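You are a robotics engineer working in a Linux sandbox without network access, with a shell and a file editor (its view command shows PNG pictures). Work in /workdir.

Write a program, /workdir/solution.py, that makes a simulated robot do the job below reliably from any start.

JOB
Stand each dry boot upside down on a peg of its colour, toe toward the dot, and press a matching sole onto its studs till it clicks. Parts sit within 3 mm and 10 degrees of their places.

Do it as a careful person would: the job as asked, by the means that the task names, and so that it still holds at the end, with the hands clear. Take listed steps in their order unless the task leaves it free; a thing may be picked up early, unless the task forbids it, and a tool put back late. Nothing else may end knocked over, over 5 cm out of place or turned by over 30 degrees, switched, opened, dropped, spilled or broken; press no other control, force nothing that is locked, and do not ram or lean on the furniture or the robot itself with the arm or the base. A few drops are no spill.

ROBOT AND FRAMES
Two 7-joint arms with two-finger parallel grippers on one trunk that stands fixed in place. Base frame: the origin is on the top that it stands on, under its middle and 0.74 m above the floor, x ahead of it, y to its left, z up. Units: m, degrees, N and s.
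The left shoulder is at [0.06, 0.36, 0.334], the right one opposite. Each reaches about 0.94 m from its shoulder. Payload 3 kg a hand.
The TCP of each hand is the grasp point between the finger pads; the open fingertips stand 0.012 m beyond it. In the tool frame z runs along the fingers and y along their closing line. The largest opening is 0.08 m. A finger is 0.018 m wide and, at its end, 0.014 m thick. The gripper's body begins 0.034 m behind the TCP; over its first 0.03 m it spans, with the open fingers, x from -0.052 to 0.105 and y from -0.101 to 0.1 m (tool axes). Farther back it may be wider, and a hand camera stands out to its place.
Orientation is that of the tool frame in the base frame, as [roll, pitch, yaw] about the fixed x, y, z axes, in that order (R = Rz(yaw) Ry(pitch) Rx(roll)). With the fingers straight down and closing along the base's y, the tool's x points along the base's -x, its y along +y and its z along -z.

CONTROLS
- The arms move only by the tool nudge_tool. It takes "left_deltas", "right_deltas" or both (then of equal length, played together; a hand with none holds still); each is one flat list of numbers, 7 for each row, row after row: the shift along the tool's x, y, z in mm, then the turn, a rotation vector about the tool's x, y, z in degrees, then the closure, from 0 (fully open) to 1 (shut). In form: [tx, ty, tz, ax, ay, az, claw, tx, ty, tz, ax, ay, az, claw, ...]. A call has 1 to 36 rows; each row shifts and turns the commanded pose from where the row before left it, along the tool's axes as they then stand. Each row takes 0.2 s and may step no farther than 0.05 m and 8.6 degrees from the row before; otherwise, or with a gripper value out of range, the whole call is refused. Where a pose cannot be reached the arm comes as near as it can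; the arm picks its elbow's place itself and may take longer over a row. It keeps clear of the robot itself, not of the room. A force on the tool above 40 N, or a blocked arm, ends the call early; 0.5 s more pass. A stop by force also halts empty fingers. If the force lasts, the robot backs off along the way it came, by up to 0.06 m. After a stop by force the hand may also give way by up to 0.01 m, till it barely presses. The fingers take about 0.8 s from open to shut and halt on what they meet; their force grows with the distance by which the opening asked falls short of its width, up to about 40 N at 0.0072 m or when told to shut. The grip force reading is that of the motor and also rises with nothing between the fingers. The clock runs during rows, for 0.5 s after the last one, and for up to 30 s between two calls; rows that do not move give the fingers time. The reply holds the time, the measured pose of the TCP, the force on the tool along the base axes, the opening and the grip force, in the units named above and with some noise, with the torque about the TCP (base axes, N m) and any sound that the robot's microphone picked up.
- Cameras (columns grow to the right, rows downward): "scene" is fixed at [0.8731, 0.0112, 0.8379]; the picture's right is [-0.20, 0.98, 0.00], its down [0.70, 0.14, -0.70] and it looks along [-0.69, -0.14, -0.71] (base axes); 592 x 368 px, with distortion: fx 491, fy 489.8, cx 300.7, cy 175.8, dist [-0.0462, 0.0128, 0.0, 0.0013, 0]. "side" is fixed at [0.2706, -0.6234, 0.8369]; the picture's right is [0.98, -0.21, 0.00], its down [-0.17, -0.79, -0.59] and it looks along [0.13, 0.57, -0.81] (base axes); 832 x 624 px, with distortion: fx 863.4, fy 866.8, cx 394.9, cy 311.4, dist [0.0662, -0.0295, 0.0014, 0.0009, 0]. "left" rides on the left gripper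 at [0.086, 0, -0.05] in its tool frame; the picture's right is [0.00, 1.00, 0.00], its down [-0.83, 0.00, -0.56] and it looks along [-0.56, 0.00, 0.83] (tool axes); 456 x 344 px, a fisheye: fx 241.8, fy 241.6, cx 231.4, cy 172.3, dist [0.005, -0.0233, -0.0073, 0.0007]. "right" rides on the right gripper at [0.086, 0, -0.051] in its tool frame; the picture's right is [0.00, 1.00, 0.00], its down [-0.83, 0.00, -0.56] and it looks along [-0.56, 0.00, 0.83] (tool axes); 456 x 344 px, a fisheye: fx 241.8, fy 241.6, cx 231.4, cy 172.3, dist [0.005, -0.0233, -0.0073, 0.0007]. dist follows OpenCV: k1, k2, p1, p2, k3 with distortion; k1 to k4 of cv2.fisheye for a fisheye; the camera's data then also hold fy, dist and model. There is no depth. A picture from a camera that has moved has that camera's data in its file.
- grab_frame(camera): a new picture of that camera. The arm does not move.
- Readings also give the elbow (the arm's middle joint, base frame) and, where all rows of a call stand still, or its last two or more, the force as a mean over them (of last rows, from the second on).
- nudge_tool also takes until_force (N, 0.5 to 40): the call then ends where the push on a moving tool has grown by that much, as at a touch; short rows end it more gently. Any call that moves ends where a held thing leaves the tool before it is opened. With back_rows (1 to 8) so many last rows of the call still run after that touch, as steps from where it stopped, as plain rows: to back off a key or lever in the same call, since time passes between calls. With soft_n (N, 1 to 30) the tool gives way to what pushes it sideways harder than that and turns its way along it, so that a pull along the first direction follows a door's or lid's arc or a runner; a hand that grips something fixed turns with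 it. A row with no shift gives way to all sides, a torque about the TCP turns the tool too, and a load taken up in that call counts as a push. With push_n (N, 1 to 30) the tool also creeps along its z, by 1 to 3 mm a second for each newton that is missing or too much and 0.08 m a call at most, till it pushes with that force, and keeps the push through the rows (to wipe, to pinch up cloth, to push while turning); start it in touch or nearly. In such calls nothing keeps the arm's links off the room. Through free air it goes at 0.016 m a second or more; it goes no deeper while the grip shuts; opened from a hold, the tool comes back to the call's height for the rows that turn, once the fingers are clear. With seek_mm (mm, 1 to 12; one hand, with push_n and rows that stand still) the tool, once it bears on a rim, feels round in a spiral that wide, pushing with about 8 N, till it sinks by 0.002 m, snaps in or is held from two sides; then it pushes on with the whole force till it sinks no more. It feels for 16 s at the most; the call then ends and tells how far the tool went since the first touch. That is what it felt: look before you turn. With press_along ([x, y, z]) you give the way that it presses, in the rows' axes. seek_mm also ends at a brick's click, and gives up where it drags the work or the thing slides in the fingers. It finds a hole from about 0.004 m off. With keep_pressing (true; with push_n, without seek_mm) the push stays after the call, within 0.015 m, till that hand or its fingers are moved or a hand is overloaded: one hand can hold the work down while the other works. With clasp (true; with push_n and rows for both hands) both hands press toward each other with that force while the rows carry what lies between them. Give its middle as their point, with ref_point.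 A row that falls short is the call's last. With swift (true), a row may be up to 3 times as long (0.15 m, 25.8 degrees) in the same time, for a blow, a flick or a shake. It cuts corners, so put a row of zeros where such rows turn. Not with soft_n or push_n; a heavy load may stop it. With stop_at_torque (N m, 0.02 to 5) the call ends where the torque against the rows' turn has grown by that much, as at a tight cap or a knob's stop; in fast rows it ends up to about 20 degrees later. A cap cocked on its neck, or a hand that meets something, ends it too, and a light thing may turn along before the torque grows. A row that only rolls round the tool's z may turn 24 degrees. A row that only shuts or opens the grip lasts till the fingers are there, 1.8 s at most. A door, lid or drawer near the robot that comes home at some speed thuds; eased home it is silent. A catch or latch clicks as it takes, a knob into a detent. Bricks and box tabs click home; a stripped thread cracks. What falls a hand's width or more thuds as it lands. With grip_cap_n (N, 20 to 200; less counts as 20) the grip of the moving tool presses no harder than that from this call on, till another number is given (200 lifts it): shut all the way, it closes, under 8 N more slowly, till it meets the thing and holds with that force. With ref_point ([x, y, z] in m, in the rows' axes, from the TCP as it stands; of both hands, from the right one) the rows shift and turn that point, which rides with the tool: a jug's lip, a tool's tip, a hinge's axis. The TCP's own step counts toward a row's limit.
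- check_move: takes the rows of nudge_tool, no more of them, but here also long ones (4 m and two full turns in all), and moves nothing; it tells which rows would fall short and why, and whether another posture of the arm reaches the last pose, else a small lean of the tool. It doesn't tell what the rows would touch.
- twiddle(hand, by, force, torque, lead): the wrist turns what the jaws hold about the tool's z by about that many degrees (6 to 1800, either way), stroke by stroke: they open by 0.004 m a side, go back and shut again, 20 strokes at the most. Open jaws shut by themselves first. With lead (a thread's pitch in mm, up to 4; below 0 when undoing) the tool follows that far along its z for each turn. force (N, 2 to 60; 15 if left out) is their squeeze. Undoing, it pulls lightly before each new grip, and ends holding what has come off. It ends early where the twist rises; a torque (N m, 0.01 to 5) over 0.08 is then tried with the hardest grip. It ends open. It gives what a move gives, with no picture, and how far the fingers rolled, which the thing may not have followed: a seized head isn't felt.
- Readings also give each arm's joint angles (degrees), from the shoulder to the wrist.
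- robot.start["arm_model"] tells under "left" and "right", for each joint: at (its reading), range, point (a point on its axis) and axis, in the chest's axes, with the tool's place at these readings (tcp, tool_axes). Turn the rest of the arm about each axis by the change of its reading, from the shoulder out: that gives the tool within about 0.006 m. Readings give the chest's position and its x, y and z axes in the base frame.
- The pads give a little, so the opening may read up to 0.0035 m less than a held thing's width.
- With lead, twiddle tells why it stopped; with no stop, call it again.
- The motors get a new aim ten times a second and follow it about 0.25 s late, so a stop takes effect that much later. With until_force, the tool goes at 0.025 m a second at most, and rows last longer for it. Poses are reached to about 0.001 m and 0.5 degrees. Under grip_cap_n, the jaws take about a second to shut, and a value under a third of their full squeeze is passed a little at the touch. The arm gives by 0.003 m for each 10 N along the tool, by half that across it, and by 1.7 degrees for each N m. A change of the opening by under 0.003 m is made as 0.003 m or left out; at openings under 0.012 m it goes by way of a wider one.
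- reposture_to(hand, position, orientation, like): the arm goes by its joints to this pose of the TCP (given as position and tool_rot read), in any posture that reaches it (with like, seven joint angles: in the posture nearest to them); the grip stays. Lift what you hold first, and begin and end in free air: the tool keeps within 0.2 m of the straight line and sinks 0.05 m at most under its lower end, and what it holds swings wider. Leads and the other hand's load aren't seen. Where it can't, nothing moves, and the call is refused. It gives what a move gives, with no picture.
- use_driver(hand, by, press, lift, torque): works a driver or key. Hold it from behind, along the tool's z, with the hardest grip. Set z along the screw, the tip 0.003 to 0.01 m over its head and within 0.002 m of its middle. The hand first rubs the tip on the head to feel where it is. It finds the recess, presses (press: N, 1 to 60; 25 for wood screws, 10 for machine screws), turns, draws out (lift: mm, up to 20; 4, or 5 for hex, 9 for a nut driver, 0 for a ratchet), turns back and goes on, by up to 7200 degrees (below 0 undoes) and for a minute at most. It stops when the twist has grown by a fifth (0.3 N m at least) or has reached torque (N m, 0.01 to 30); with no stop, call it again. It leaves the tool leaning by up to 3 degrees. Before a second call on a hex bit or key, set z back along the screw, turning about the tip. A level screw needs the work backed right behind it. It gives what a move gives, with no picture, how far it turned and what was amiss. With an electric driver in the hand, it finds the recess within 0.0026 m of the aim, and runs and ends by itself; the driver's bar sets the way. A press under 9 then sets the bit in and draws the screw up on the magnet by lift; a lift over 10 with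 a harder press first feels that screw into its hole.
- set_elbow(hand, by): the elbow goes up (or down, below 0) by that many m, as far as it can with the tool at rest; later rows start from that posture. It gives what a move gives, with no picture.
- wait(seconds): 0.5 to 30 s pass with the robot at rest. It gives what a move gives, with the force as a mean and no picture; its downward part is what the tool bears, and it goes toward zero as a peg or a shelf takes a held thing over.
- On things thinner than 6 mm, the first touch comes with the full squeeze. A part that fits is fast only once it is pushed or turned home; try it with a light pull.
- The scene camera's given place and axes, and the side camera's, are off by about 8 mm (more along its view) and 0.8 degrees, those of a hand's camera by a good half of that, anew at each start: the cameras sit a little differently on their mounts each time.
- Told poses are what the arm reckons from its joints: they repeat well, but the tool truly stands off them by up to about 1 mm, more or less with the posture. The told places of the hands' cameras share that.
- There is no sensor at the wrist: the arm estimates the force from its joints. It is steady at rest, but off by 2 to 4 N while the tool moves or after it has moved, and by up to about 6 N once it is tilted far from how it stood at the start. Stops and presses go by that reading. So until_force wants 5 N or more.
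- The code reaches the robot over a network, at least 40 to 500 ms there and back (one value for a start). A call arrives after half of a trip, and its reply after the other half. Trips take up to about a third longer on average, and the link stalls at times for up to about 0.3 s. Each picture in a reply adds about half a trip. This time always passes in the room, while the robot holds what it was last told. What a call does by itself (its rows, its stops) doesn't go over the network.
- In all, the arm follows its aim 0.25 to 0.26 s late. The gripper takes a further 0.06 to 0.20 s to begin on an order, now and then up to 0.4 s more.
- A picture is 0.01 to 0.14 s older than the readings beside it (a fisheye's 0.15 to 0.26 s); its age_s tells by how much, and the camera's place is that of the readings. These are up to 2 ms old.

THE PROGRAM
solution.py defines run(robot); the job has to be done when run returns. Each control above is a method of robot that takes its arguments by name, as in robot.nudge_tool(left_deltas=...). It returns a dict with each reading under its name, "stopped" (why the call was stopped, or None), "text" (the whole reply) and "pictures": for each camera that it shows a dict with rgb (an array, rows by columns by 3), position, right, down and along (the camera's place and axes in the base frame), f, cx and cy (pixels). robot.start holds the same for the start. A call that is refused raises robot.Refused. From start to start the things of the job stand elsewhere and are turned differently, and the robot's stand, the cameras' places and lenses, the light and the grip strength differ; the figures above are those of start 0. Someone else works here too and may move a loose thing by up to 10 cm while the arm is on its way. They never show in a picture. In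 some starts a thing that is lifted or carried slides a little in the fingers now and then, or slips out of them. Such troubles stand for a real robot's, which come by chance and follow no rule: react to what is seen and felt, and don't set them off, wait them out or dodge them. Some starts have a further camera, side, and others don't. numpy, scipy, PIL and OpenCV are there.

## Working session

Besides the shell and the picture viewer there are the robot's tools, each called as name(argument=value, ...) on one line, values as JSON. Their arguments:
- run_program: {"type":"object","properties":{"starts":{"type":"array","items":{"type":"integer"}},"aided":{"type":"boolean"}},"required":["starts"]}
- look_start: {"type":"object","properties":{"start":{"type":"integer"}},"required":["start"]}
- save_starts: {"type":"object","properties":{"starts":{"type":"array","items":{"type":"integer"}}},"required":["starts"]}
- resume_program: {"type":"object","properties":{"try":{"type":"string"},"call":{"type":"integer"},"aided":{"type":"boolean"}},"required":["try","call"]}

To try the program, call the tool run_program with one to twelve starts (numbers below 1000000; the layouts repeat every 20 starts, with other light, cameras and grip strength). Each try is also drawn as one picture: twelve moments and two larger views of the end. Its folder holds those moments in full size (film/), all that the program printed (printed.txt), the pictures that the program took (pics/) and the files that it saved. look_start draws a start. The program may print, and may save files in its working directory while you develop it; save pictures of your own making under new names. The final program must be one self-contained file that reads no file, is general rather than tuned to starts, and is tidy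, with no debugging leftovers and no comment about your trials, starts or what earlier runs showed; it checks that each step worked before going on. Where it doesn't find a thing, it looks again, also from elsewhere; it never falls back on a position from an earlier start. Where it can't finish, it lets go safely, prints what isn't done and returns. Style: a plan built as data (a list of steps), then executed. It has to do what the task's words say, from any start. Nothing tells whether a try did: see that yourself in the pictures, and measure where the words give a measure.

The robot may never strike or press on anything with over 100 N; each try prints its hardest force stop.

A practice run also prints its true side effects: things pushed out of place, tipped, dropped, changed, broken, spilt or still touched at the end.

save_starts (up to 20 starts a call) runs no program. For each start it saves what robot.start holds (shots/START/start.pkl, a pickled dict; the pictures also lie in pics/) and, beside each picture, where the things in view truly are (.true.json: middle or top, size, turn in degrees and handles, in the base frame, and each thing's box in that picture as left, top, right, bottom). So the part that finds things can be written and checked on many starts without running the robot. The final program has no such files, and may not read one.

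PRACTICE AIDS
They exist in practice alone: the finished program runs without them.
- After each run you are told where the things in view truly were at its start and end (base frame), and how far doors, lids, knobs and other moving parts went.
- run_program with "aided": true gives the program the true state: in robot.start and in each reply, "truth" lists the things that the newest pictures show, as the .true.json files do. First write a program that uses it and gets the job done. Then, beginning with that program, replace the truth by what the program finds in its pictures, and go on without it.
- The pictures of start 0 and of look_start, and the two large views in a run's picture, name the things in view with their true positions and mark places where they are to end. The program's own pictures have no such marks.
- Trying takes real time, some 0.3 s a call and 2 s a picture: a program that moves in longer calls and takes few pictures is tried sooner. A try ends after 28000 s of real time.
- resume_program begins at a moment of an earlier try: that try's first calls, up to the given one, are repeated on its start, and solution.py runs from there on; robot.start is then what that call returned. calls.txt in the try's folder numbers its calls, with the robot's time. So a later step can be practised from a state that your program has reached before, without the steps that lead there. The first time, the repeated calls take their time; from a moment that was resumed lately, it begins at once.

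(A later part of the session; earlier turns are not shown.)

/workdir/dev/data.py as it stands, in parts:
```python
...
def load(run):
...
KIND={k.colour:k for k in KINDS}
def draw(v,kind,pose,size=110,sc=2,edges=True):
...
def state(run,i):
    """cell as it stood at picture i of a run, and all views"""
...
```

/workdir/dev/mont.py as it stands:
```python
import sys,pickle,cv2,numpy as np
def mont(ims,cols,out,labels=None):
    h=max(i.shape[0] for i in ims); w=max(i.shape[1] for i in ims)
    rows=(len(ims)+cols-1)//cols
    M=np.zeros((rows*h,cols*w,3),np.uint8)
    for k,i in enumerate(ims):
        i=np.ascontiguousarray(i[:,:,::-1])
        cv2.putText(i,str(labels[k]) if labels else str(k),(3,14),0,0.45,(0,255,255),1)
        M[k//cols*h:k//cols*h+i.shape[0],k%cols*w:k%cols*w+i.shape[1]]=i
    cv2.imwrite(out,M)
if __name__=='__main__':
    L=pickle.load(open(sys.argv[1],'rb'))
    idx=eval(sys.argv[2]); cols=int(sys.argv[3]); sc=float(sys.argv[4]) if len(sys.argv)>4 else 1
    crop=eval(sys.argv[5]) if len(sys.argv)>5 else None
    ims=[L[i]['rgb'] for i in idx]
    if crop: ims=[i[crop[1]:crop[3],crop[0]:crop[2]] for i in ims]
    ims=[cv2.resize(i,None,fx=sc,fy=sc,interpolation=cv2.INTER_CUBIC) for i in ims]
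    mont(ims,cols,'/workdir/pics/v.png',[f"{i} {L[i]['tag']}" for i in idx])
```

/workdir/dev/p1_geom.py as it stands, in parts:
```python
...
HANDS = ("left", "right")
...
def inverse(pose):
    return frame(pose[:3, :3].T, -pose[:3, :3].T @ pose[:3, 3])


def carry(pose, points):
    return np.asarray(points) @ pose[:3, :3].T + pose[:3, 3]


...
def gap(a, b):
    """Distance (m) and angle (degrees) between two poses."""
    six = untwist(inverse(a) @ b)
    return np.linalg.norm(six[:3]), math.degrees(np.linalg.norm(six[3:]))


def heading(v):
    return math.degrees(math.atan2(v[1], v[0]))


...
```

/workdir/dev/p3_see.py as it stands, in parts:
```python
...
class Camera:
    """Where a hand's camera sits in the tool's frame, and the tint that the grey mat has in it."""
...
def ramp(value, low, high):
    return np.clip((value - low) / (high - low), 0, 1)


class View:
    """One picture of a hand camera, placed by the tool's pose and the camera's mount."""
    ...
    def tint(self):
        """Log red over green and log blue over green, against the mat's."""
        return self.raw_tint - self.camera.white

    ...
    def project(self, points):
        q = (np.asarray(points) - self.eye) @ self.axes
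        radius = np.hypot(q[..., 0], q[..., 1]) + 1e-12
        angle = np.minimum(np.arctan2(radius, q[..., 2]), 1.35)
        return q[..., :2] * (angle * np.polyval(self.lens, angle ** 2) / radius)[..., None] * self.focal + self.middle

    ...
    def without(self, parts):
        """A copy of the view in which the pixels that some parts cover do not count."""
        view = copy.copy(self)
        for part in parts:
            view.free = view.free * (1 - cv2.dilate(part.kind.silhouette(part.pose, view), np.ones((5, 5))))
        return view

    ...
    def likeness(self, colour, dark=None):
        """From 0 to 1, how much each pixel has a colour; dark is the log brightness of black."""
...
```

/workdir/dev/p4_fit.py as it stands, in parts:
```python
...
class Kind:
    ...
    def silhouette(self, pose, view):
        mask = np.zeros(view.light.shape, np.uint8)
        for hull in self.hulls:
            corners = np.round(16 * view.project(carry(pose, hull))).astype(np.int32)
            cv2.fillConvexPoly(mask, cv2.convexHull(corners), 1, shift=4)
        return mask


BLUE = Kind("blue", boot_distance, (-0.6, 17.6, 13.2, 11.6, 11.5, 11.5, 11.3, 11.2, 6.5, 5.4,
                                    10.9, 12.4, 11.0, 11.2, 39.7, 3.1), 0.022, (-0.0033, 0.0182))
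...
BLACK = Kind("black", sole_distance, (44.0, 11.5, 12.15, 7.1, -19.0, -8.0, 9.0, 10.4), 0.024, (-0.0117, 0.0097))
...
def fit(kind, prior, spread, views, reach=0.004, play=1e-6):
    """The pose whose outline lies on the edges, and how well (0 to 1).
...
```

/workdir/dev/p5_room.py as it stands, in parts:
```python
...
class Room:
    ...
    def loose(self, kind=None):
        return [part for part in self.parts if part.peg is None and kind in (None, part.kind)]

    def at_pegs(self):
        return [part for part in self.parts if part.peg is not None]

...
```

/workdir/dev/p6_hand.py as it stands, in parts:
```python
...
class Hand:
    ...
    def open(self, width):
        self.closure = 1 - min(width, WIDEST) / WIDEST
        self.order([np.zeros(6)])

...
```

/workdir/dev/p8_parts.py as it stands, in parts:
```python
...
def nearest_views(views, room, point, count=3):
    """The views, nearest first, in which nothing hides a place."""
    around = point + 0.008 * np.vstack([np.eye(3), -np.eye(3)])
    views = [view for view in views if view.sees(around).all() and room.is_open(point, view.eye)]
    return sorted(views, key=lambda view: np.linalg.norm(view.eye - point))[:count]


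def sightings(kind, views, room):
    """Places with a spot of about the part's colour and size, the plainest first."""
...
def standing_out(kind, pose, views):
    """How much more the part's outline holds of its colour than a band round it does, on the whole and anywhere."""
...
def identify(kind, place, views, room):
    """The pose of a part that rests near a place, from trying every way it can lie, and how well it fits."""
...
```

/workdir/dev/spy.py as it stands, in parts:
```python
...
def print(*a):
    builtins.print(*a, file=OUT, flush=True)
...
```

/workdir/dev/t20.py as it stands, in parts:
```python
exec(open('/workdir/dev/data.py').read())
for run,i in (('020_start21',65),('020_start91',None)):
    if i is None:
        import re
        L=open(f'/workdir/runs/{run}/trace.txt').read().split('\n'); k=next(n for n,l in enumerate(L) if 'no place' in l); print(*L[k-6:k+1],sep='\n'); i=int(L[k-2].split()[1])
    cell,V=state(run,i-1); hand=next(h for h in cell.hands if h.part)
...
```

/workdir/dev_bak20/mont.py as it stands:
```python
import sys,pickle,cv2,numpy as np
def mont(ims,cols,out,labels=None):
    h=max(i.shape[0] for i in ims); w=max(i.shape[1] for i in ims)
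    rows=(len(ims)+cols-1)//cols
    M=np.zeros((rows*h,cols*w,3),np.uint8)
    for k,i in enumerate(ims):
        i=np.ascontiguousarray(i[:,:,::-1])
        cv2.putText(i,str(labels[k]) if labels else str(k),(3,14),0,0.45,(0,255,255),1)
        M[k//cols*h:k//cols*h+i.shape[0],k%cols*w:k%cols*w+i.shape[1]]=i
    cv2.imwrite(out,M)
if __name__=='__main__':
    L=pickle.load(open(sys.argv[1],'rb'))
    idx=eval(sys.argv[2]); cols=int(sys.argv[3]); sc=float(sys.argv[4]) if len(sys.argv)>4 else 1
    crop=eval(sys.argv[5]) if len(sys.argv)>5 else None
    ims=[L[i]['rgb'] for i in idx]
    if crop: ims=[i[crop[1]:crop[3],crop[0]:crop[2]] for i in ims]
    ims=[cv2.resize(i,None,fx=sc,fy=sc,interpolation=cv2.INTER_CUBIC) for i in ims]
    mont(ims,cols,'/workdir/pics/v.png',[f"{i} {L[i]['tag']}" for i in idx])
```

```bash
cd /workdir && for s in 1000 1022 1043 1087 1108 1129 1150 1172 1193 1215 1238; do echo "== $s"; grep -E "^[a-z]|@ |not at|SEEK|BOOT PUSH|bring out .*array" runs/022_start$s/trace.txt | grep -v -E "^times|it sank" | cut -c1-150 | uniq | head -30; done
```

```text
== 1000
  575 77 bring out ('left', 158, 39, 0.0366) ('left', 273, array([0.02  , 0.0346, 0.    ]))
all done
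== 1022
  479 73 BOOT PUSH {} [ 0.3  0.2 17.2] [-0.3, 2.0, 7.3]
  482 73 BOOT PUSH {'seek_mm': 4} [ 0.5  1.6 -0.5] [-1.1, -0.9, 3.2]
all done
== 1043
stand blue boot 1 on its peg: the blue boot has slid in the right hand
  510 62 not at blue boot [0.33  0.154 0.038] []
  600 73 BOOT PUSH {} [ 0.3  0.1 11.2] [-3.1, -0.7, 1.9]
  617 73 BOOT PUSH {'seek_mm': 4} [11.2 -7.2 -0.9] [-1.5, -1.4, 1.2]
  726 85 BOOT PUSH {} [ 0.105 -0.217  0.79 ] [1.8, -0.4, 1.2]
  1055 123 bring out None ('left', 289, array([ 0.02  , -0.0346,  0.    ]))
all done
== 1087
all done
== 1108
stand pink boot 1 on its peg: the pink boot does not lie as it did
  811 96 SEEK [ 6.1 -2.1  5.3] [5.2, -1.6, 8.6]
press a sole onto pink boot 2: the pink boot is not where it was
  1030 121 BOOT PUSH {} [-0.8  0.8  3.1] [0.1, 0.0, 0.1]
  1134 134 not at black sole [ 0.461 -0.166  0.004] 0.62
  1284 152 not at black sole [ 0.46  -0.166  0.007] 0.62
press a sole onto blue boot 2: the black sole has slid in the right hand
all done
== 1129
  287 44 BOOT PUSH {} [ 0.225 -0.392 -0.954] [-0.6, 1.9, 4.9]
  453 69 BOOT PUSH {} [ 0.7 -0.7 23.5] [0.5, 2.4, 8.6]
  460 69 BOOT PUSH {'seek_mm': 4} [0.3 1.4 1.2] [0.3, -0.4, 0.4]
  693 99 not at black sole [ 0.164 -0.072  0.004] 0.59
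   @ 826.9 call 528 nudge_tool stopped in row 12 (left hand): the force on the tool changed by as much as was asked; the commanded pose now lies on th
  934 123 not at black sole [0.38  0.175 0.013] []
all done
== 1150
stand pink boot 2 on its peg: the pink boot does not lie as it did
  298 43 not at pink boot [ 0.278 -0.09   0.019] []
  377 54 BOOT PUSH {} [ 0.3 -0.   1.9] [0.2, 0.8, 0.2]
stand blue boot 2 on its peg: the blue boot has slid in the left hand
a view was left out: no clear way for the right arm
  785 102 bring out ('left', 176, 14, 0.02) ('right', 260, array([0.  , 0.04, 0.  ]))
press a sole onto pink boot 2: the brown sole has slid in the left hand
  1217 138 bring out ('right', 191, 39, 0.044) ('left', 277, array([0.02  , 0.0346, 0.    ]))
all done
== 1172
all done
== 1193
  376 60 BOOT PUSH {} [-0.581 -0.433  0.628] [0.4, -2.1, 5.9]
all done
== 1215
  504 77 bring out None ('right', 296, array([0.  , 0.07, 0.  ]))
press a sole onto pink boot 2: the brown sole does not lie as it did
  730 100 not at brown sole [ 0.329 -0.156  0.013] []
  836 115 not at black sole [0.416 0.21  0.004] 0.59
all done
== 1238
  497 69 BOOT PUSH {} [-0.295  0.423  0.785] [0.4, 0.7, -0.6]
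press a sole onto blue boot 1: the blue boot is not where it was
all done
```

```bash
cd /workdir && cat > dev/t21.py <<'EOF'
exec(open('/workdir/dev/data.py').read())
run='022_start1065'
D=pickle.load(open(f'/workdir/runs/{run}/log.pkl','rb'))
n=0;pic=0
for name,kw,r in D['calls']:
    if r is None: continue
    n+=1
    if name=='grab_frame': pic+=1; continue
    if 60<=pic<=63 or 84<=pic<=85 and r['t']<590:
        print(n,pic,r['t'],name,kw.get('hand'),kw.get('grip_cap_n'),r['right_position'],r['right_tool_rot'],r['right_opening'],r['right_grasp_force'],r['right_contact_force'],(r['stopped'] or '')[:30])
ims=[];lab=[]
cell,V=state(run,61)
for i in (55,56,61,62,67,68,77,78):
    v=V[i]; s=v.d['state']; held=s['held'][1]
    ims.append(draw(v,BLUE,v.tool@held[1],200,2,False)); lab.append(str(i))
    print(i,[(t['centre'],t['yaw'],t['tilt']) for t in v.d['truth'] if 'blue' in t['name'] and t['centre'][2]>0.04], carry(v.tool@held[1],BLUE.middle), inverse(held[1])[:3,2:].T)
mont(ims,4,'/workdir/pics/v.png',lab)
EOF
python3 dev/t21.py
```

```text
252 60 388.2 reposture_to right None [0.338, -0.1674, 0.0653] [-177.5, 26.7, -43.7] 0.0333 0.1 [0.4, -0.9, -0.1] 
253 60 389.3 wait None None [0.3377, -0.167, 0.0656] [-177.5, 26.5, -43.7] 0.0333 0.0 [0.1, -0.8, -0.3] 
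255 61 391.5 nudge_tool None None [0.3315, -0.1577, 0.0392] [-178.5, 27.0, -44.2] 0.0333 0.1 [0.2, -1.1, 0.9] 
256 61 392.9 nudge_tool None None [0.3271, -0.1545, 0.0281] [-178.5, 26.9, -44.2] 0.0333 0.1 [0.5, 0.1, -0.3] 
257 61 394.0 nudge_tool None None [0.3264, -0.1537, 0.0282] [-178.0, 26.7, -44.0] 0.0333 0.1 [0.1, 0.0, -1.0] 
258 61 395.0 nudge_tool None None [0.3264, -0.1537, 0.0281] [-178.0, 26.7, -44.0] 0.0333 0.0 [0.2, -0.2, -1.1] 
259 61 396.0 nudge_tool None None [0.328, -0.1541, 0.0292] [-178.5, 27.0, -44.2] 0.0333 0.0 [-0.8, -0.9, -2.3] 
260 61 397.0 nudge_tool None None [0.3271, -0.1546, 0.0283] [-178.5, 27.0, -44.2] 0.0333 0.1 [-0.8, -0.7, -2.1] 
261 61 398.2 nudge_tool None 30 [0.3271, -0.1547, 0.0283] [-178.5, 26.9, -44.7] 0.0235 28.8 [-0.2, -0.7, -1.9] 
262 61 400.1 nudge_tool None None [0.3265, -0.1546, 0.0884] [-178.5, 27.0, -44.7] 0.0235 28.4 [-0.1, 0.4, -3.0] 
263 61 401.2 wait None None [0.3266, -0.1546, 0.0883] [-178.5, 26.9, -44.7] 0.0235 28.8 [-0.1, 0.4, -3.0] 
265 62 403.0 reposture_to right None [0.3262, -0.1543, 0.1686] [-178.5, 26.7, -44.7] 0.0235 28.8 [-0.3, 0.5, -3.0] 
266 62 405.4 reposture_to right None [0.4243, -0.0338, 0.1382] [-179.9, 60.0, -89.8] 0.0235 28.9 [-3.5, 0.1, -1.0] 
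267 62 406.3 nudge_tool None None [0.4243, -0.0339, 0.1384] [-179.9, 59.9, -89.8] 0.0235 29.4 [-3.8, -0.1, -1.2] 
268 62 407.4 wait None None [0.4243, -0.0339, 0.1383] [-179.9, 59.9, -89.8] 0.0235 28.6 [-3.7, -0.1, -1.0] 
270 63 412.0 reposture_to right None [0.3873, -0.1586, 0.0848] [-179.3, 9.6, -44.6] 0.0235 28.8 [-0.6, 0.0, -3.3] 
271 63 415.0 nudge_tool None None [0.3875, -0.1587, 0.0315] [180.0, 9.4, -44.7] 0.0235 28.6 [-0.7, -0.1, 0.7] 
272 63 416.8 nudge_tool None None [0.3873, -0.1591, 0.0259] [-179.8, 9.9, -44.1] 0.0231 27.5 [0.9, 0.2, 0.0] stopped in row 5 (right hand):
273 63 417.8 nudge_tool None None [0.3873, -0.1591, 0.0259] [-179.8, 9.8, -44.1] 0.0333 0.0 [1.0, 0.2, 0.2] 
274 63 419.4 nudge_tool None None [0.392, -0.164, 0.0651] [-179.8, 9.8, -44.1] 0.0333 0.0 [0.0, 0.1, -1.4] 
275 63 422.1 reposture_to right None [0.3707, -0.134, 0.0977] [-179.7, -4.1, -60.0] 0.0333 0.0 [1.0, -0.8, -1.1] 
276 63 423.3 wait None None [0.3706, -0.1341, 0.0974] [-179.8, -4.0, -60.0] 0.0333 0.1 [0.8, -0.6, -1.0] 
367 84 578.9 reposture_to right None [0.4015, -0.1748, 0.0653] [-177.3, 26.6, -42.4] 0.0333 0.0 [1.2, 0.4, 0.3] 
368 84 580.0 wait None None [0.401, -0.1745, 0.0654] [-177.3, 26.4, -42.4] 0.0333 0.0 [1.1, 0.6, 0.1] 
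370 85 582.2 nudge_tool None None [0.3933, -0.1645, 0.039] [-177.8, 26.7, -42.2] 0.0333 0.1 [0.6, 1.3, 1.4] 
371 85 583.5 nudge_tool None None [0.3902, -0.1611, 0.0284] [-178.3, 27.0, -42.9] 0.0333 0.1 [-0.8, -0.1, -1.5] 
372 85 584.6 nudge_tool None None [0.3901, -0.1611, 0.0285] [-178.3, 27.0, -42.9] 0.0333 0.0 [-0.7, 0.0, -1.5] 
373 85 585.8 nudge_tool None 30 [0.3901, -0.1611, 0.0283] [-178.3, 27.0, -42.9] 0.0235 29.3 [-0.7, 0.5, -1.4] 
374 85 587.5 nudge_tool None None [0.3893, -0.1609, 0.0811] [-178.6, 26.9, -42.7] 0.0 28.7 [-1.1, -0.5, -2.5] stopped in row 5 (right hand):
55 [([0.322, -0.204, 0.08], 17.0, 93)] [ 0.32   -0.2065  0.0805] [[-0.0007 -0.8663 -0.4995]
 [-0.      0.0066  0.0356]]
56 [([0.432, -0.015, 0.146], 84.0, 58)] [ 0.4277 -0.0137  0.142 ] [[-0.0007 -0.8663 -0.4995]
 [-0.      0.0066  0.0356]]
61 [([0.32, -0.136, 0.08], -9.0, 93)] [ 0.3164 -0.1382  0.0806] [[ 0.0004 -0.8653 -0.5012]
 [-0.      0.0068  0.0358]]
62 [([0.433, -0.015, 0.142], 88.0, 60)] [ 0.4283 -0.0139  0.142 ] [[ 0.0004 -0.8653 -0.5012]
 [-0.      0.0068  0.0358]]
67 [([0.381, -0.142, 0.081], -6.0, 93)] [ 0.378  -0.1443  0.0814] [[-0.0023 -0.8655 -0.5008]
 [ 0.      0.0069  0.0355]]
68 [([0.432, -0.014, 0.141], 88.0, 60)] [ 0.4281 -0.0143  0.1416] [[-0.0023 -0.8655 -0.5008]
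 [ 0.      0.0069  0.0355]]
77 [([0.322, -0.137, 0.08], -5.0, 93)] [ 0.3184 -0.1386  0.08  ] [[-0.0014 -0.8629 -0.5053]
 [-0.      0.0066  0.035 ]]
78 [([0.432, -0.015, 0.141], 88.0, 60)] [ 0.4278 -0.0139  0.1418] [[-0.0014 -0.8629 -0.5053]
 [-0.      0.0066  0.035 ]]
```

View /workdir/pics/v.png

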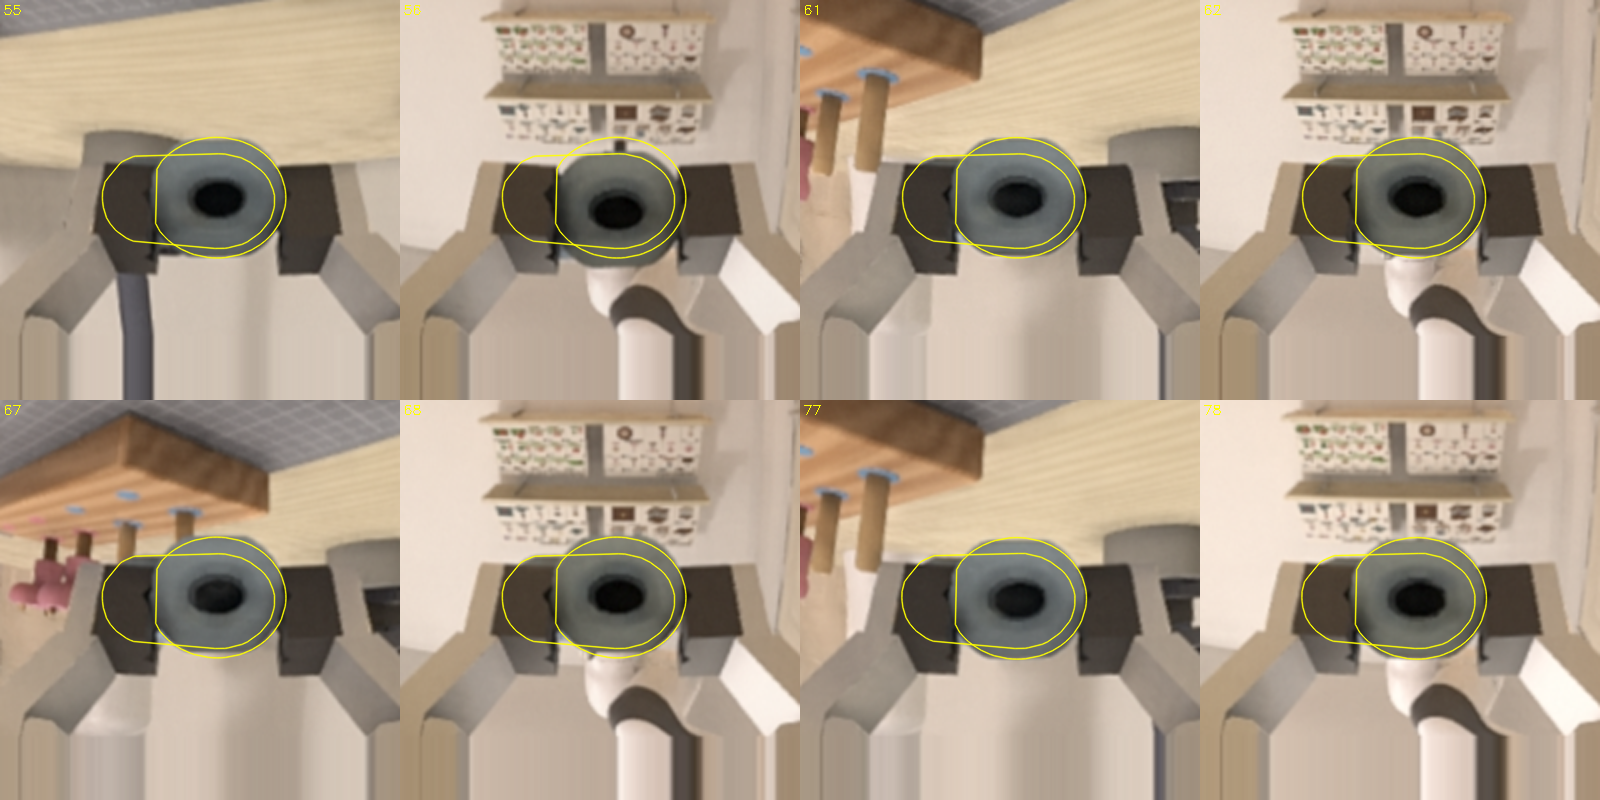

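```bash
cd /workdir && cat > dev/t22.py <<'EOF'
exec(open('/workdir/dev/data.py').read())
import re
cases=[]
for run in sorted(glob.glob('/workdir/runs/02[012]_start*')):
    run=os.path.basename(run)
    D=pickle.load(open(f'/workdir/runs/{run}/log.pkl','rb')); L=D['log']
    for l in open(f'/workdir/runs/{run}/trace.txt'):
        m=re.match(r'\s+\d+ (\d+) hold (\w+) (\w+) \w+ ([\d.]+)',l)
        if not m or int(m[1])>len(L): continue
        i=int(m[1])-1; d=L[i]; s=d['state']; h=HANDS.index(m[2])
        if d['cam']!=m[2]: continue
        cases.append(dict(run=run,i=i,colour=m[3],q=float(m[4]),hold=s['held'][h][1],cam=s['cams'][h],d={k:x for k,x in d.items() if k!='state'}))
pickle.dump(cases,open('/workdir/dev/holds.pkl','wb')); print(len(cases))
EOF
python3 dev/t22.py; cat > dev/t23.py <<'EOF'
exec(open('/workdir/dev/data.py').read())
cases=pickle.load(open('/workdir/dev/holds.pkl','rb'))
def view_of(c):
    cam=Camera(c['cam'][0]); cam.white=c['cam'][1]; d=c['d']
    return View(d,d[d['cam']+'_pose'],d[d['cam']+'_opening'],cam)
if __name__=='__main__':
  rows={}
  for c in cases:
    v=view_of(c); k=KIND[c['colour']]; mask=k.silhouette(k and v.tool@c['hold'],v)
    inner=cv2.erode(mask,np.ones((7,7)))*v.free>0
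    away=cv2.distanceTransform(1-mask,cv2.DIST_L2,3); band=(away>6)&(away<14)&(v.free>0)
    rows.setdefault(c['colour'],[]).append((c['q'],c['run'][4:],c['i'],np.median(v.tint[inner],0).round(2),round(float(np.median(v.light[inner])),1),np.median(v.tint[band],0).round(2),round(float(np.median(v.light[band])),1),round(float(v.likeness(k.colour,np.percentile(v.light[inner],60))[inner].mean()),2)))
  for col,r in rows.items():
    T=np.array([x[3] for x in r]); print(col,len(r),'tint pct',np.percentile(T,[2,10,50,90,98],axis=0).T.round(2).tolist(),'like pct',np.percentile([x[7] for x in r],[2,10,50]).round(2))
    for x in sorted(r,key=lambda x:x[7])[:(22 if col=='blue' else 5)]: print('   ',*x)
EOF
python3 dev/t23.py
```

```text
860
pink 261 tint pct [[0.39, 0.42, 0.45, 0.49, 0.51], [-0.01, 0.02, 0.05, 0.09, 0.1]] like pct [0.91 0.93 0.94]
    0.69 start1150 25 [ 0.54 -0.07] 4.3 [ 0.03 -0.07] 5.3 0.71
    0.67 start1022 45 [0.37 0.08] 5.3 [ 0.   -0.01] 5.2 0.77
    0.84 start1065 24 [0.44 0.05] 4.9 [ 0.01 -0.21] 5.1 0.9
    0.75 start1065 33 [0.47 0.02] 4.7 [ 0.02 -0.09] 5.1 0.9
    0.72 start1150 48 [ 0.51 -0.02] 4.4 [ 0.03 -0.07] 5.3 0.9
blue 287 tint pct [[-0.15, -0.14, -0.13, -0.08, -0.06], [-0.09, -0.04, 0.02, 0.06, 0.07]] like pct [0.23 0.46 0.91]
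    0.0 start1065 92 [-0.05 -0.09] 4.3 [ 0.05 -0.11] 5.1 0.14
    0.0 start1065 155 [-0.06 -0.09] 4.5 [ 0.03 -0.08] 5.3 0.17
    0.0 start1065 273 [-0.06 -0.08] 4.2 [ 0.05 -0.11] 5.1 0.17
    0.0 start1065 56 [-0.06 -0.08] 4.2 [ 0.05 -0.11] 5.1 0.19
    0.33 start1065 161 [-0.06 -0.08] 4.6 [ 0.03 -0.08] 5.4 0.19
    0.0 start1065 231 [-0.06 -0.09] 4.4 [ 0.02 -0.07] 5.4 0.19
    0.0 start1065 62 [-0.07 -0.09] 4.4 [ 0.05 -0.11] 5.1 0.24
    0.0 start1065 68 [-0.06 -0.09] 4.4 [ 0.05 -0.11] 5.1 0.24
    0.0 start1065 78 [-0.07 -0.09] 4.4 [ 0.05 -0.11] 5.2 0.24
    0.0 start1065 106 [-0.07 -0.09] 4.4 [ 0.05 -0.11] 5.1 0.24
    0.0 start1065 98 [-0.07 -0.09] 4.5 [ 0.05 -0.11] 5.2 0.25
    0.35 start1065 193 [-0.07 -0.08] 4.4 [ 0.05 -0.11] 5.1 0.25
    0.2 start1065 199 [-0.07 -0.08] 4.3 [ 0.05 -0.11] 5.1 0.25
    0.3 start1065 255 [-0.06 -0.08] 4.4 [ 0.05 -0.11] 5.1 0.25
    0.19 start1065 279 [-0.07 -0.08] 4.4 [ 0.05 -0.11] 5.2 0.25
    0.28 start1065 261 [-0.07 -0.08] 4.4 [ 0.05 -0.11] 5.1 0.26
    0.26 start1065 237 [-0.07 -0.08] 4.4 [ 0.05 -0.11] 5.2 0.27
    0.26 start1065 267 [-0.07 -0.08] 4.4 [ 0.05 -0.11] 5.2 0.27
    0.18 start1065 114 [-0.07 -0.08] 4.4 [ 0.05 -0.11] 5.2 0.28
    0.32 start1065 210 [-0.07 -0.08] 4.3 [ 0.05 -0.11] 5.1 0.28
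    0.29 start1065 216 [-0.07 -0.08] 4.4 [ 0.05 -0.11] 5.2 0.28
    0.33 start1065 225 [-0.07 -0.08] 4.4 [ 0.05 -0.11] 5.1 0.28
brown 157 tint pct [[0.36, 0.36, 0.38, 0.4, 0.41], [-0.38, -0.35, -0.31, -0.28, -0.27]] like pct [0.72 0.83 0.95]
    0.91 start1150 115 [ 0.4  -0.35] 4.2 [ 0.03 -0.07] 5.2 0.65
    0.78 start1108 93 [ 0.34 -0.26] 3.8 [ 0.08 -0.19] 5.0 0.69
    0.19 start236 100 [ 0.38 -0.32] 3.9 [ 0.09 -0.22] 4.9 0.71
    0.9 start1065 132 [ 0.38 -0.37] 3.9 [ 0.07 -0.  ] 4.8 0.72
    0.96 start1065 141 [ 0.38 -0.37] 4.0 [0.08 0.01] 4.9 0.72
black 155 tint pct [[0.02, 0.03, 0.04, 0.06, 0.08], [-0.04, -0.02, 0.0, 0.02, 0.03]] like pct [0.63 0.7  0.8 ]
    0.21 start1108 165 [ 0.07 -0.04] 3.8 [ 0.05 -0.08] 5.2 0.57
    0.93 start1065 183 [ 0.08 -0.06] 3.6 [ 0. -0.] 4.8 0.61
    0.91 start21 109 [0.02 0.01] 3.6 [ 0. -0.] 5.0 0.63
    0.94 start21 118 [0.02 0.  ] 3.7 [ 0. -0.] 5.0 0.63
    0.89 start91 113 [ 0.03 -0.  ] 3.7 [ 0. -0.] 5.0 0.65
```

```bash
cd /workdir && cat > dev/t24.py <<'EOF'
__name__='x'
exec(open('/workdir/dev/t23.py').read())
old=View.likeness
def mk(f):
    def like(self,colour,dark=None):
        o=old(self,colour,dark)
        if colour!='blue' or f is None: return o
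        red,blue=np.moveaxis(self.tint,-1,0); return f(red,blue,o)
    return like
variants={'old':None,
 'B':lambda r,b,o: np.maximum(o,ramp(-r-0.6*b,0.04,0.10)*ramp(-r,0,0.05)*ramp(b,-0.2,-0.13)),
 'C':lambda r,b,o: ramp(-r-0.45*b,0.03,0.11)*ramp(-r+0.3*b,-0.03,0.03),
 }
B=[c for c in cases if c['colour']=='blue']; VV=[view_of(c) for c in B]
Q={}
for name,f in variants.items():
    View.likeness=mk(f); out=[]
    for c,v in zip(B,VV):
        closing=c['hold'][1,:3]**2; before=v.tool@c['hold']
        pose,q=fit(BLUE,before,np.r_[2-1.7*closing,1.5+4.5*closing],[v]); out.append((q,1000*gap(before,pose)[0],gap(before,pose)[1]))
    Q[name]=out=np.array(out); print(name,np.percentile(out[:,0],[1,5,10,25,50,90]).round(2),'alarm',np.sum((out[:,0]<0.5)|(out[:,1]>1.7)|(out[:,2]>3.5)))
for i,c in enumerate(B):
    if min(Q[n][i,0] for n in Q)<0.53 and (c['run']!='022_start1065' or c['i']<100): print(c['run'],c['i'],*[Q[n][i].round(2) for n in Q])
ims=[]
for i in [k for k,c in enumerate(B) if (c['run'],c['i']) in (('022_start1065',62),('022_start1065',61),('020_start21',64),('022_start1043',57))]:
    v=VV[i]; ims.append(v.rgb.astype(np.uint8))
    for name,f in variants.items():
        View.likeness=mk(f); ims.append(np.repeat(255*v.likeness('blue')[...,None],3,2).astype(np.uint8))
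mont(ims,4,'/workdir/pics/v.png',['']*len(ims))
EOF
python3 dev/t24.py
```

```text
old [0.   0.26 0.54 0.62 0.73 0.8 ] alarm 44
B [0.53 0.55 0.58 0.63 0.73 0.8 ] alarm 21
C [0.52 0.55 0.58 0.64 0.73 0.8 ] alarm 24
020_start236 65 [0.48 0.47 1.29] [0.48 0.47 1.29] [0.48 0.52 1.05]
021_start44 66 [0.48 1.23 1.32] [0.5  1.13 1.46] [0.48 1.24 1.42]
022_start1065 56 [0. 0. 0.] [0.66 2.4  0.47] [0.65 2.79 0.83]
022_start1065 62 [0. 0. 0.] [0.57 0.84 0.27] [0.57 1.14 0.48]
022_start1065 68 [0. 0. 0.] [0.58 0.28 1.13] [0.56 0.84 0.3 ]
022_start1065 78 [0. 0. 0.] [0.64 1.36 0.43] [0.65 1.35 0.46]
022_start1065 92 [0. 0. 0.] [0.65 1.52 2.8 ] [0.63 1.93 2.17]
022_start1065 98 [0. 0. 0.] [0.55 1.61 0.5 ] [0.54 1.1  0.42]
```

View /workdir/pics/v.png

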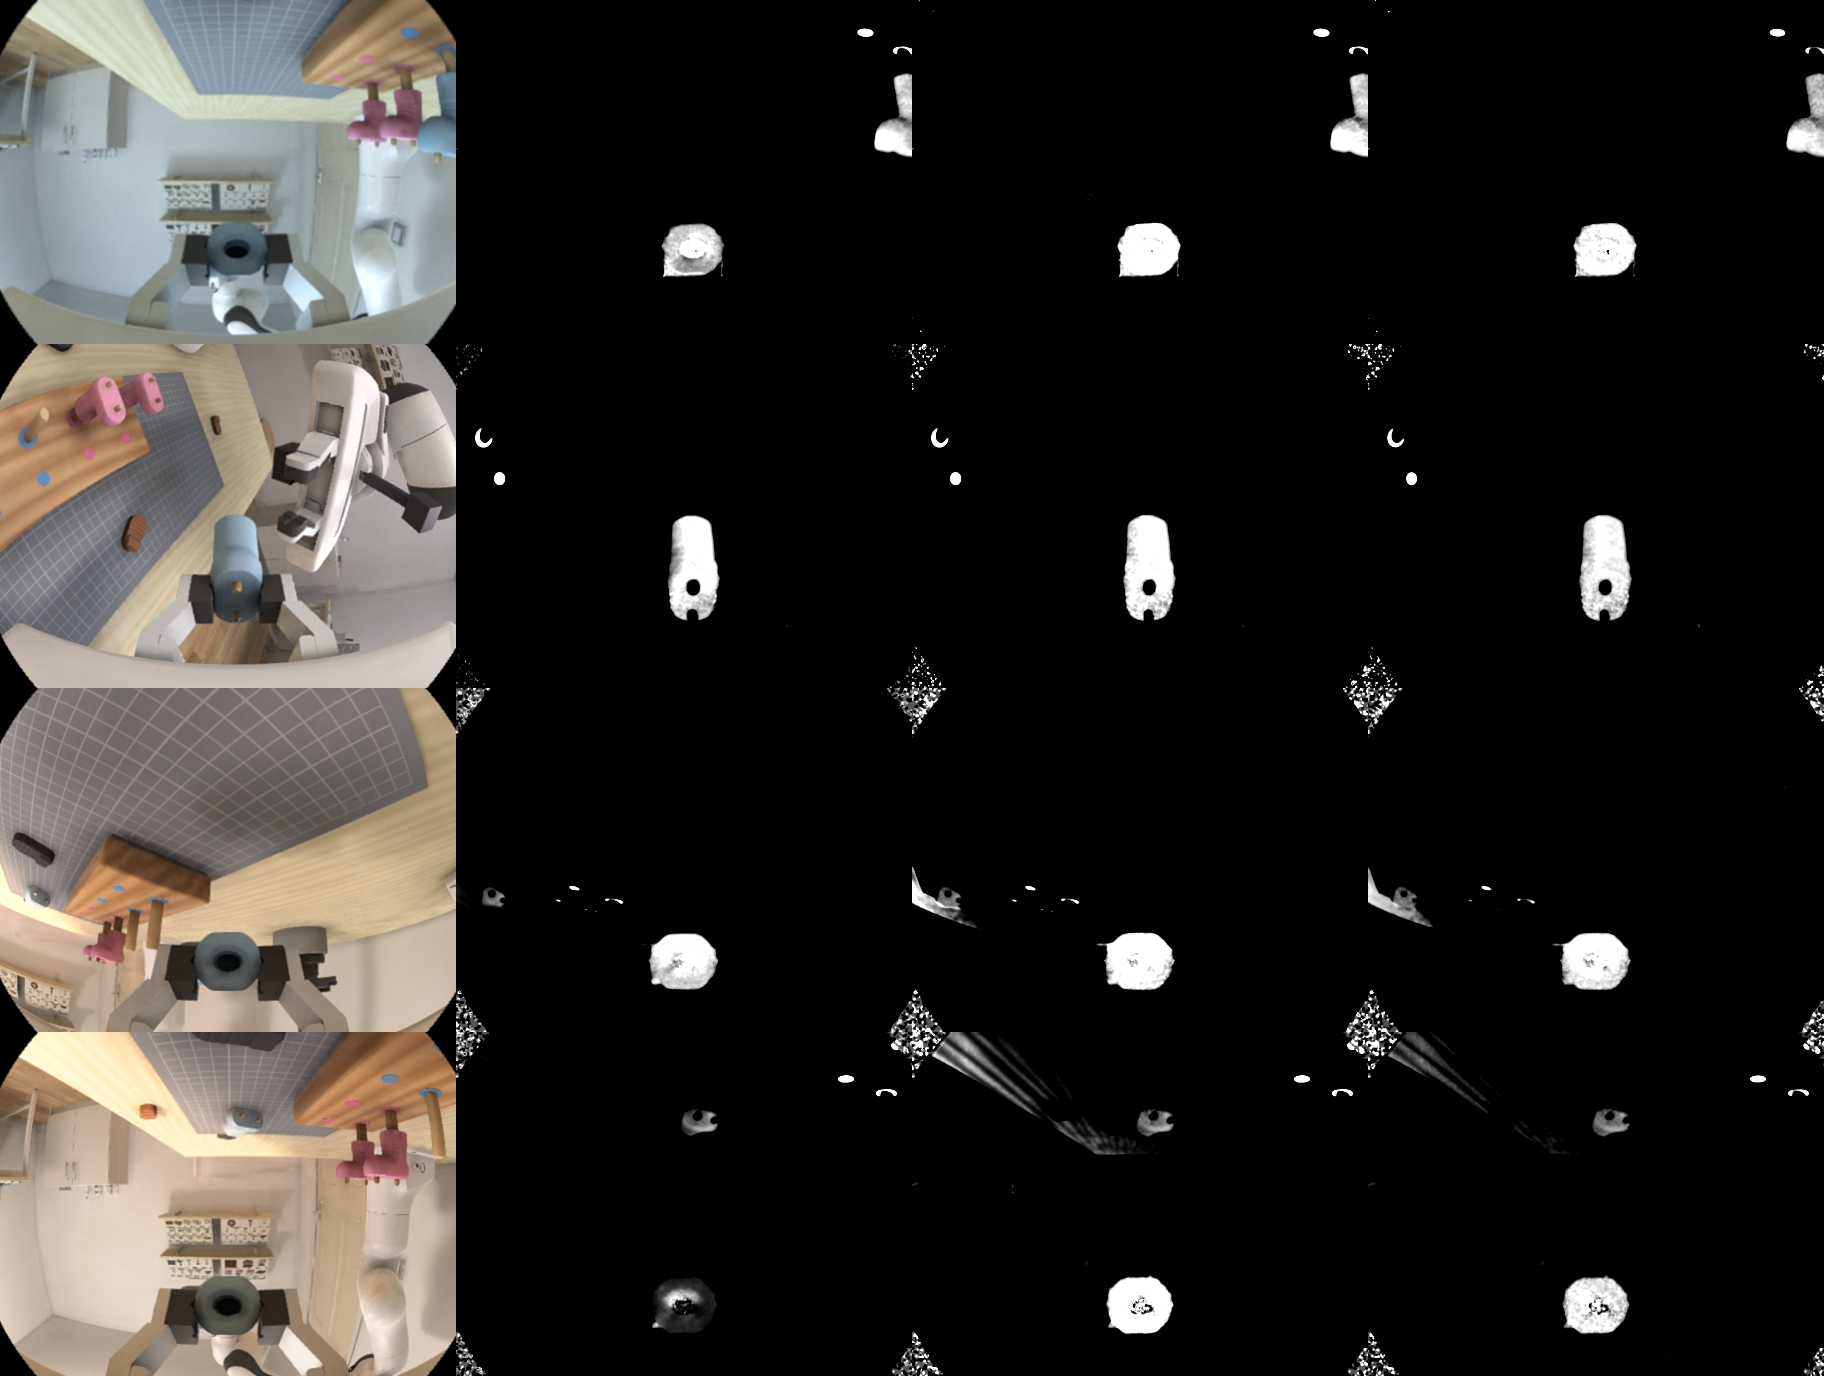

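```bash
cd /workdir && cat > dev/t25.py <<'EOF'
__name__='x'
exec(open('/workdir/dev/t23.py').read())
# true centre in the tool's frame and true tilt against the tilt that the first hold of that grip implies
prev=None
for c in cases:
    d=c['d']; tool=d[d['cam']+'_pose']; k=KIND[c['colour']]; pose=tool@c['hold']; mid=carry(pose,k.middle)
    T=[t for t in d['truth'] or [] if k.name in t['name'] and np.linalg.norm(mid-t['centre'])<0.025]
    if not T: prev=None; continue
    t=T[0]; rel=1000*carry(inverse(tool),t['centre'])
    same=prev is not None and prev['run']==c['run'] and prev['colour']==c['colour'] and prev['d']['cam']==d['cam'] and c['i']-prev['i']<=3 and gap(prev['hold'],c['hold'])[1]<15
    if same and np.linalg.norm(rel-prev['rel'])>1.9:
        tilt0=np.degrees(np.arccos(np.clip((tool@prev['hold'])[2,2],-1,1)))
        print(c['run'],c['i'],c['colour'],'moved',(rel-prev['rel']).round(1),'tilt true',t['tilt'],'pred %.0f'%tilt0,'before true',prev['tilt'],'pred %.0f'%prev['ptilt'],'yaw',t['yaw'],'pred %.0f'%heading((tool@prev['hold'])[:3,0]),'gravity in tool',(-tool[2,:3]).round(1))
    c['rel']=rel; c['tilt']=t['tilt']; c['ptilt']=np.degrees(np.arccos(np.clip(pose[2,2],-1,1))); prev=c
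EOF
python3 dev/t25.py; grep -h SLID runs/02[012]_start*/trace.txt | wc -l
cat > dev/t26.py <<'EOF'
exec(open('/workdir/dev/data.py').read())
ims=[];lab=[]
for run,i,kind,place in (('022_start1065',73,BLUE,[0.406,0.064,0.021]),('022_start1108',134,BLACK,[0.461,-0.166,0.004]),('022_start1129',99,BLACK,[0.164,-0.072,0.004]),('022_start1215',115,BLACK,[0.416,0.21,0.004])):
    cell,V=state(run,i-1); room=cell.room; place=np.array(place)
    room.parts=[p for p in room.parts if np.linalg.norm(p.middle-place)>0.035]
    views=[v.without(room.at_pegs()+room.loose(kind)) for v in V[i-2:i]]
    T=[(t['centre'],t['yaw'],t['tilt']) for v in V[i-2:i] for t in v.d['truth'] if kind.name in t['name'] and np.linalg.norm(place-t['centre'])<0.11]
    print(run,i,T[:1])
    for p in sightings(kind,views,room)[:5]:
        if np.linalg.norm(p-place)<0.04:
            seen=nearest_views(views,room,p)
            pose,q=identify(kind,p,seen,room); print('  ',p,carry(pose,kind.middle),round(q,2),pose[2,:3],[round(float(standing_out(kind,pose,[v])),2) for v in seen])
            for v in seen:
                ims.append(draw(v,kind,pose,110,2)); lab.append(run[4:])
                c=v.project(carry(pose,kind.middle)); ims.append(cv2.resize(np.repeat(255*cv2.getRectSubPix(v.likeness(kind.colour).astype(np.float32),(110,110),tuple(map(float,c)))[...,None],3,2).astype(np.uint8),None,fx=2,fy=2)); lab.append('')
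            break
mont(ims,4,'/workdir/pics/v.png',lab)
EOF
python3 dev/t26.py
```

```text
020_start177 42 pink moved [ 0.  -0.6 -1.8] tilt true 58 pred 120 before true 91 pred 90 yaw 90.0 pred -0 gravity in tool [0.9 0.  0.5]
020_start177 66 blue moved [2.7 0.3 0.2] tilt true 65 pred 113 before true 93 pred 88 yaw 89.0 pred -0 gravity in tool [-0.9 -0.   0.4]
020_start219 105 brown moved [-2.   0.7 -0.1] tilt true 0 pred 0 before true 0 pred 0 yaw 90.0 pred -1 gravity in tool [-0.  0.  1.]
020_start247 48 pink moved [-0.8  0.5  1.9] tilt true 59 pred 125 before true 91 pred 90 yaw -88.0 pred 155 gravity in tool [ 0.7 -0.3  0.6]
020_start247 73 blue moved [1.9 0.2 1. ] tilt true 69 pred 112 before true 93 pred 89 yaw 90.0 pred 0 gravity in tool [-0.9 -0.   0.4]
020_start247 78 blue moved [-2.1  0.4  3.2] tilt true 1 pred 180 before true 67 pred 112 yaw 90.0 pred 0 gravity in tool [-0. -0.  1.]
021_start21 25 pink moved [-0.5  1.9  1. ] tilt true 55 pred 125 before true 90 pred 91 yaw -89.0 pred 155 gravity in tool [ 0.7 -0.3  0.6]
021_start247 56 blue moved [-2.1 -0.5  4.1] tilt true 1 pred 180 before true 59 pred 121 yaw 90.0 pred 1 gravity in tool [-0. -0.  1.]
021_start247 111 black moved [-2.6 -0.9  0.7] tilt true 0 pred 0 before true 0 pred 0 yaw 90.0 pred 0 gravity in tool [-0. -0.  1.]
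021_start44 30 pink moved [ 1.7 -0.4  0.9] tilt true 3 pred 180 before true 61 pred 120 yaw 89.0 pred -0 gravity in tool [ 0. -0.  1.]
021_start44 59 blue moved [-0.   2.6  0.2] tilt true 1 pred 180 before true 68 pred 111 yaw 90.0 pred 0 gravity in tool [-0. -0.  1.]
021_start91 66 blue moved [-1.4 -0.5  2.2] tilt true 2 pred 180 before true 59 pred 120 yaw 88.0 pred -1 gravity in tool [-0.  0.  1.]
021_start91 113 black moved [-6.6  1.3  1.1] tilt true 1 pred 0 before true 0 pred 0 yaw 92.0 pred 2 gravity in tool [ 0. -0.  1.]
021_start91 127 black moved [-4.4  0.1  0.2] tilt true 1 pred 0 before true 0 pred 0 yaw 92.0 pred 1 gravity in tool [0. 0. 1.]
022_start1000 72 blue moved [-0.3  1.9 -0.3] tilt true 1 pred 180 before true 70 pred 111 yaw 90.0 pred 0 gravity in tool [0. 0. 1.]
022_start1000 96 brown moved [-4.4  0.2  0.2] tilt true 0 pred 0 before true 0 pred 0 yaw 89.0 pred -0 gravity in tool [ 0. -0.  1.]
022_start1000 118 black moved [-2.6 -0.1  0. ] tilt true 0 pred 0 before true 0 pred 0 yaw 90.0 pred -1 gravity in tool [0. 0. 1.]
022_start1043 59 blue moved [-1.9 -0.5  0.3] tilt true 2 pred 180 before true 71 pred 108 yaw 89.0 pred -0 gravity in tool [-0. -0.  1.]
022_start1043 72 blue moved [-0.9 -0.7  1.6] tilt true 2 pred 180 before true 53 pred 128 yaw 89.0 pred -0 gravity in tool [-0. -0.  1.]
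022_start1043 102 brown moved [-3.1  0.1 -0.3] tilt true 0 pred 0 before true 1 pred 0 yaw 94.0 pred 3 gravity in tool [-0. -0.  1.]
022_start1043 110 brown moved [-2.3 -0.2 -0.1] tilt true 0 pred 0 before true 0 pred 0 yaw 93.0 pred 3 gravity in tool [-0.  0.  1.]
022_start1043 118 black moved [-6.  -0.8 -0.4] tilt true 1 pred 0 before true 0 pred 0 yaw 93.0 pred 3 gravity in tool [0. 0. 1.]
022_start1065 56 blue moved [-3.9 -1.3 -3. ] tilt true 58 pred 120 before true 93 pred 88 yaw 84.0 pred -0 gravity in tool [0.9 0.  0.5]
022_start1065 92 blue moved [-5.9 -0.9 -3. ] tilt true 57 pred 120 before true 93 pred 87 yaw 88.0 pred 0 gravity in tool [0.9 0.  0.5]
022_start1065 185 black moved [-2.2 -0.3  0.1] tilt true 0 pred 0 before true 0 pred 0 yaw 90.0 pred 1 gravity in tool [-0.  0.  1.]
022_start1065 231 blue moved [-0.6 -1.2 -1.6] tilt true 56 pred 124 before true 93 pred 87 yaw 88.0 pred -1 gravity in tool [ 0.9 -0.   0.4]
022_start1065 273 blue moved [-3.9 -1.1 -2.7] tilt true 57 pred 120 before true 93 pred 87 yaw 89.0 pred 0 gravity in tool [0.9 0.  0.5]
022_start1108 65 blue moved [-2.5 -0.4  2. ] tilt true 3 pred 180 before true 60 pred 119 yaw 90.0 pred 0 gravity in tool [-0. -0.  1.]
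022_start1108 95 brown moved [-3.3 -0.1  0.3] tilt true 0 pred 0 before true 0 pred 0 yaw 90.0 pred 0 gravity in tool [-0. -0.  1.]
022_start1129 51 blue moved [ 1.1 -0.6 -1.5] tilt true 60 pred 120 before true 90 pred 91 yaw 114.0 pred 25 gravity in tool [0.9 0.  0.5]
022_start1129 68 blue moved [-1.2 -0.3  1.8] tilt true 4 pred 180 before true 67 pred 112 yaw 90.0 pred 0 gravity in tool [-0. -0.  1.]
022_start1129 94 brown moved [2.1 0.1 0.8] tilt true 0 pred 0 before true 0 pred 0 yaw 90.0 pred -0 gravity in tool [-0. -0.  1.]
022_start1129 118 black moved [-2.9 -0.2  0.4] tilt true 0 pred 0 before true 0 pred 0 yaw 90.0 pred 0 gravity in tool [-0. -0.  1.]
022_start1129 129 black moved [-1.8 -0.4  0.4] tilt true 1 pred 0 before true 0 pred 0 yaw 91.0 pred 0 gravity in tool [0. 0. 1.]
022_start1150 73 blue moved [ 1.4 -1.   2.7] tilt true 61 pred 125 before true 93 pred 87 yaw -61.0 pred 180 gravity in tool [ 0.7 -0.3  0.6]
022_start1193 67 blue moved [ 1.2  0.3 -2.8] tilt true 59 pred 118 before true 93 pred 88 yaw 113.0 pred 0 gravity in tool [ 0.8 -0.3  0.5]
022_start1215 25 pink moved [ 0.2  2.3 -0.2] tilt true 64 pred 118 before true 93 pred 88 yaw 147.0 pred 25 gravity in tool [ 0.8 -0.3  0.5]
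022_start1215 42 pink moved [-0.2  2.  -0.1] tilt true 55 pred 125 before true 91 pred 89 yaw -113.0 pred 180 gravity in tool [0.8 0.3 0.6]
022_start1215 67 blue moved [-1.2 -1.5 -0.4] tilt true 70 pred 113 before true 93 pred 89 yaw 89.0 pred 0 gravity in tool [-0.9 -0.   0.4]
94
022_start1065 73 [([0.409, 0.063, 0.02], -97.0, 90)]
   [0.406 0.064 0.017] [0.4056 0.0638 0.0202] 0.6 [ 0.0293 -0.9995  0.008 ] [0.84, 0.82]
022_start1108 134 [([0.46, -0.167, 0.006], -160.0, 0)]
   [ 0.458 -0.166  0.008] [ 0.4604 -0.1664  0.0047] 0.62 [-0.0505  0.1688 -0.9844] [0.8, 0.79]
022_start1129 99 [([0.163, -0.073, 0.006], -50.0, 0)]
   [ 0.16  -0.074  0.008] [ 0.1626 -0.0739  0.0054] 0.59 [-0.0304 -0.1789 -0.9834] [0.77, 0.75]
022_start1215 115 [([0.416, 0.21, 0.006], 0.0, 0)]
   [0.414 0.208 0.008] [0.4169 0.2089 0.0038] 0.59 [ 0.0175 -0.2395 -0.9707] [0.86, 0.84]
```

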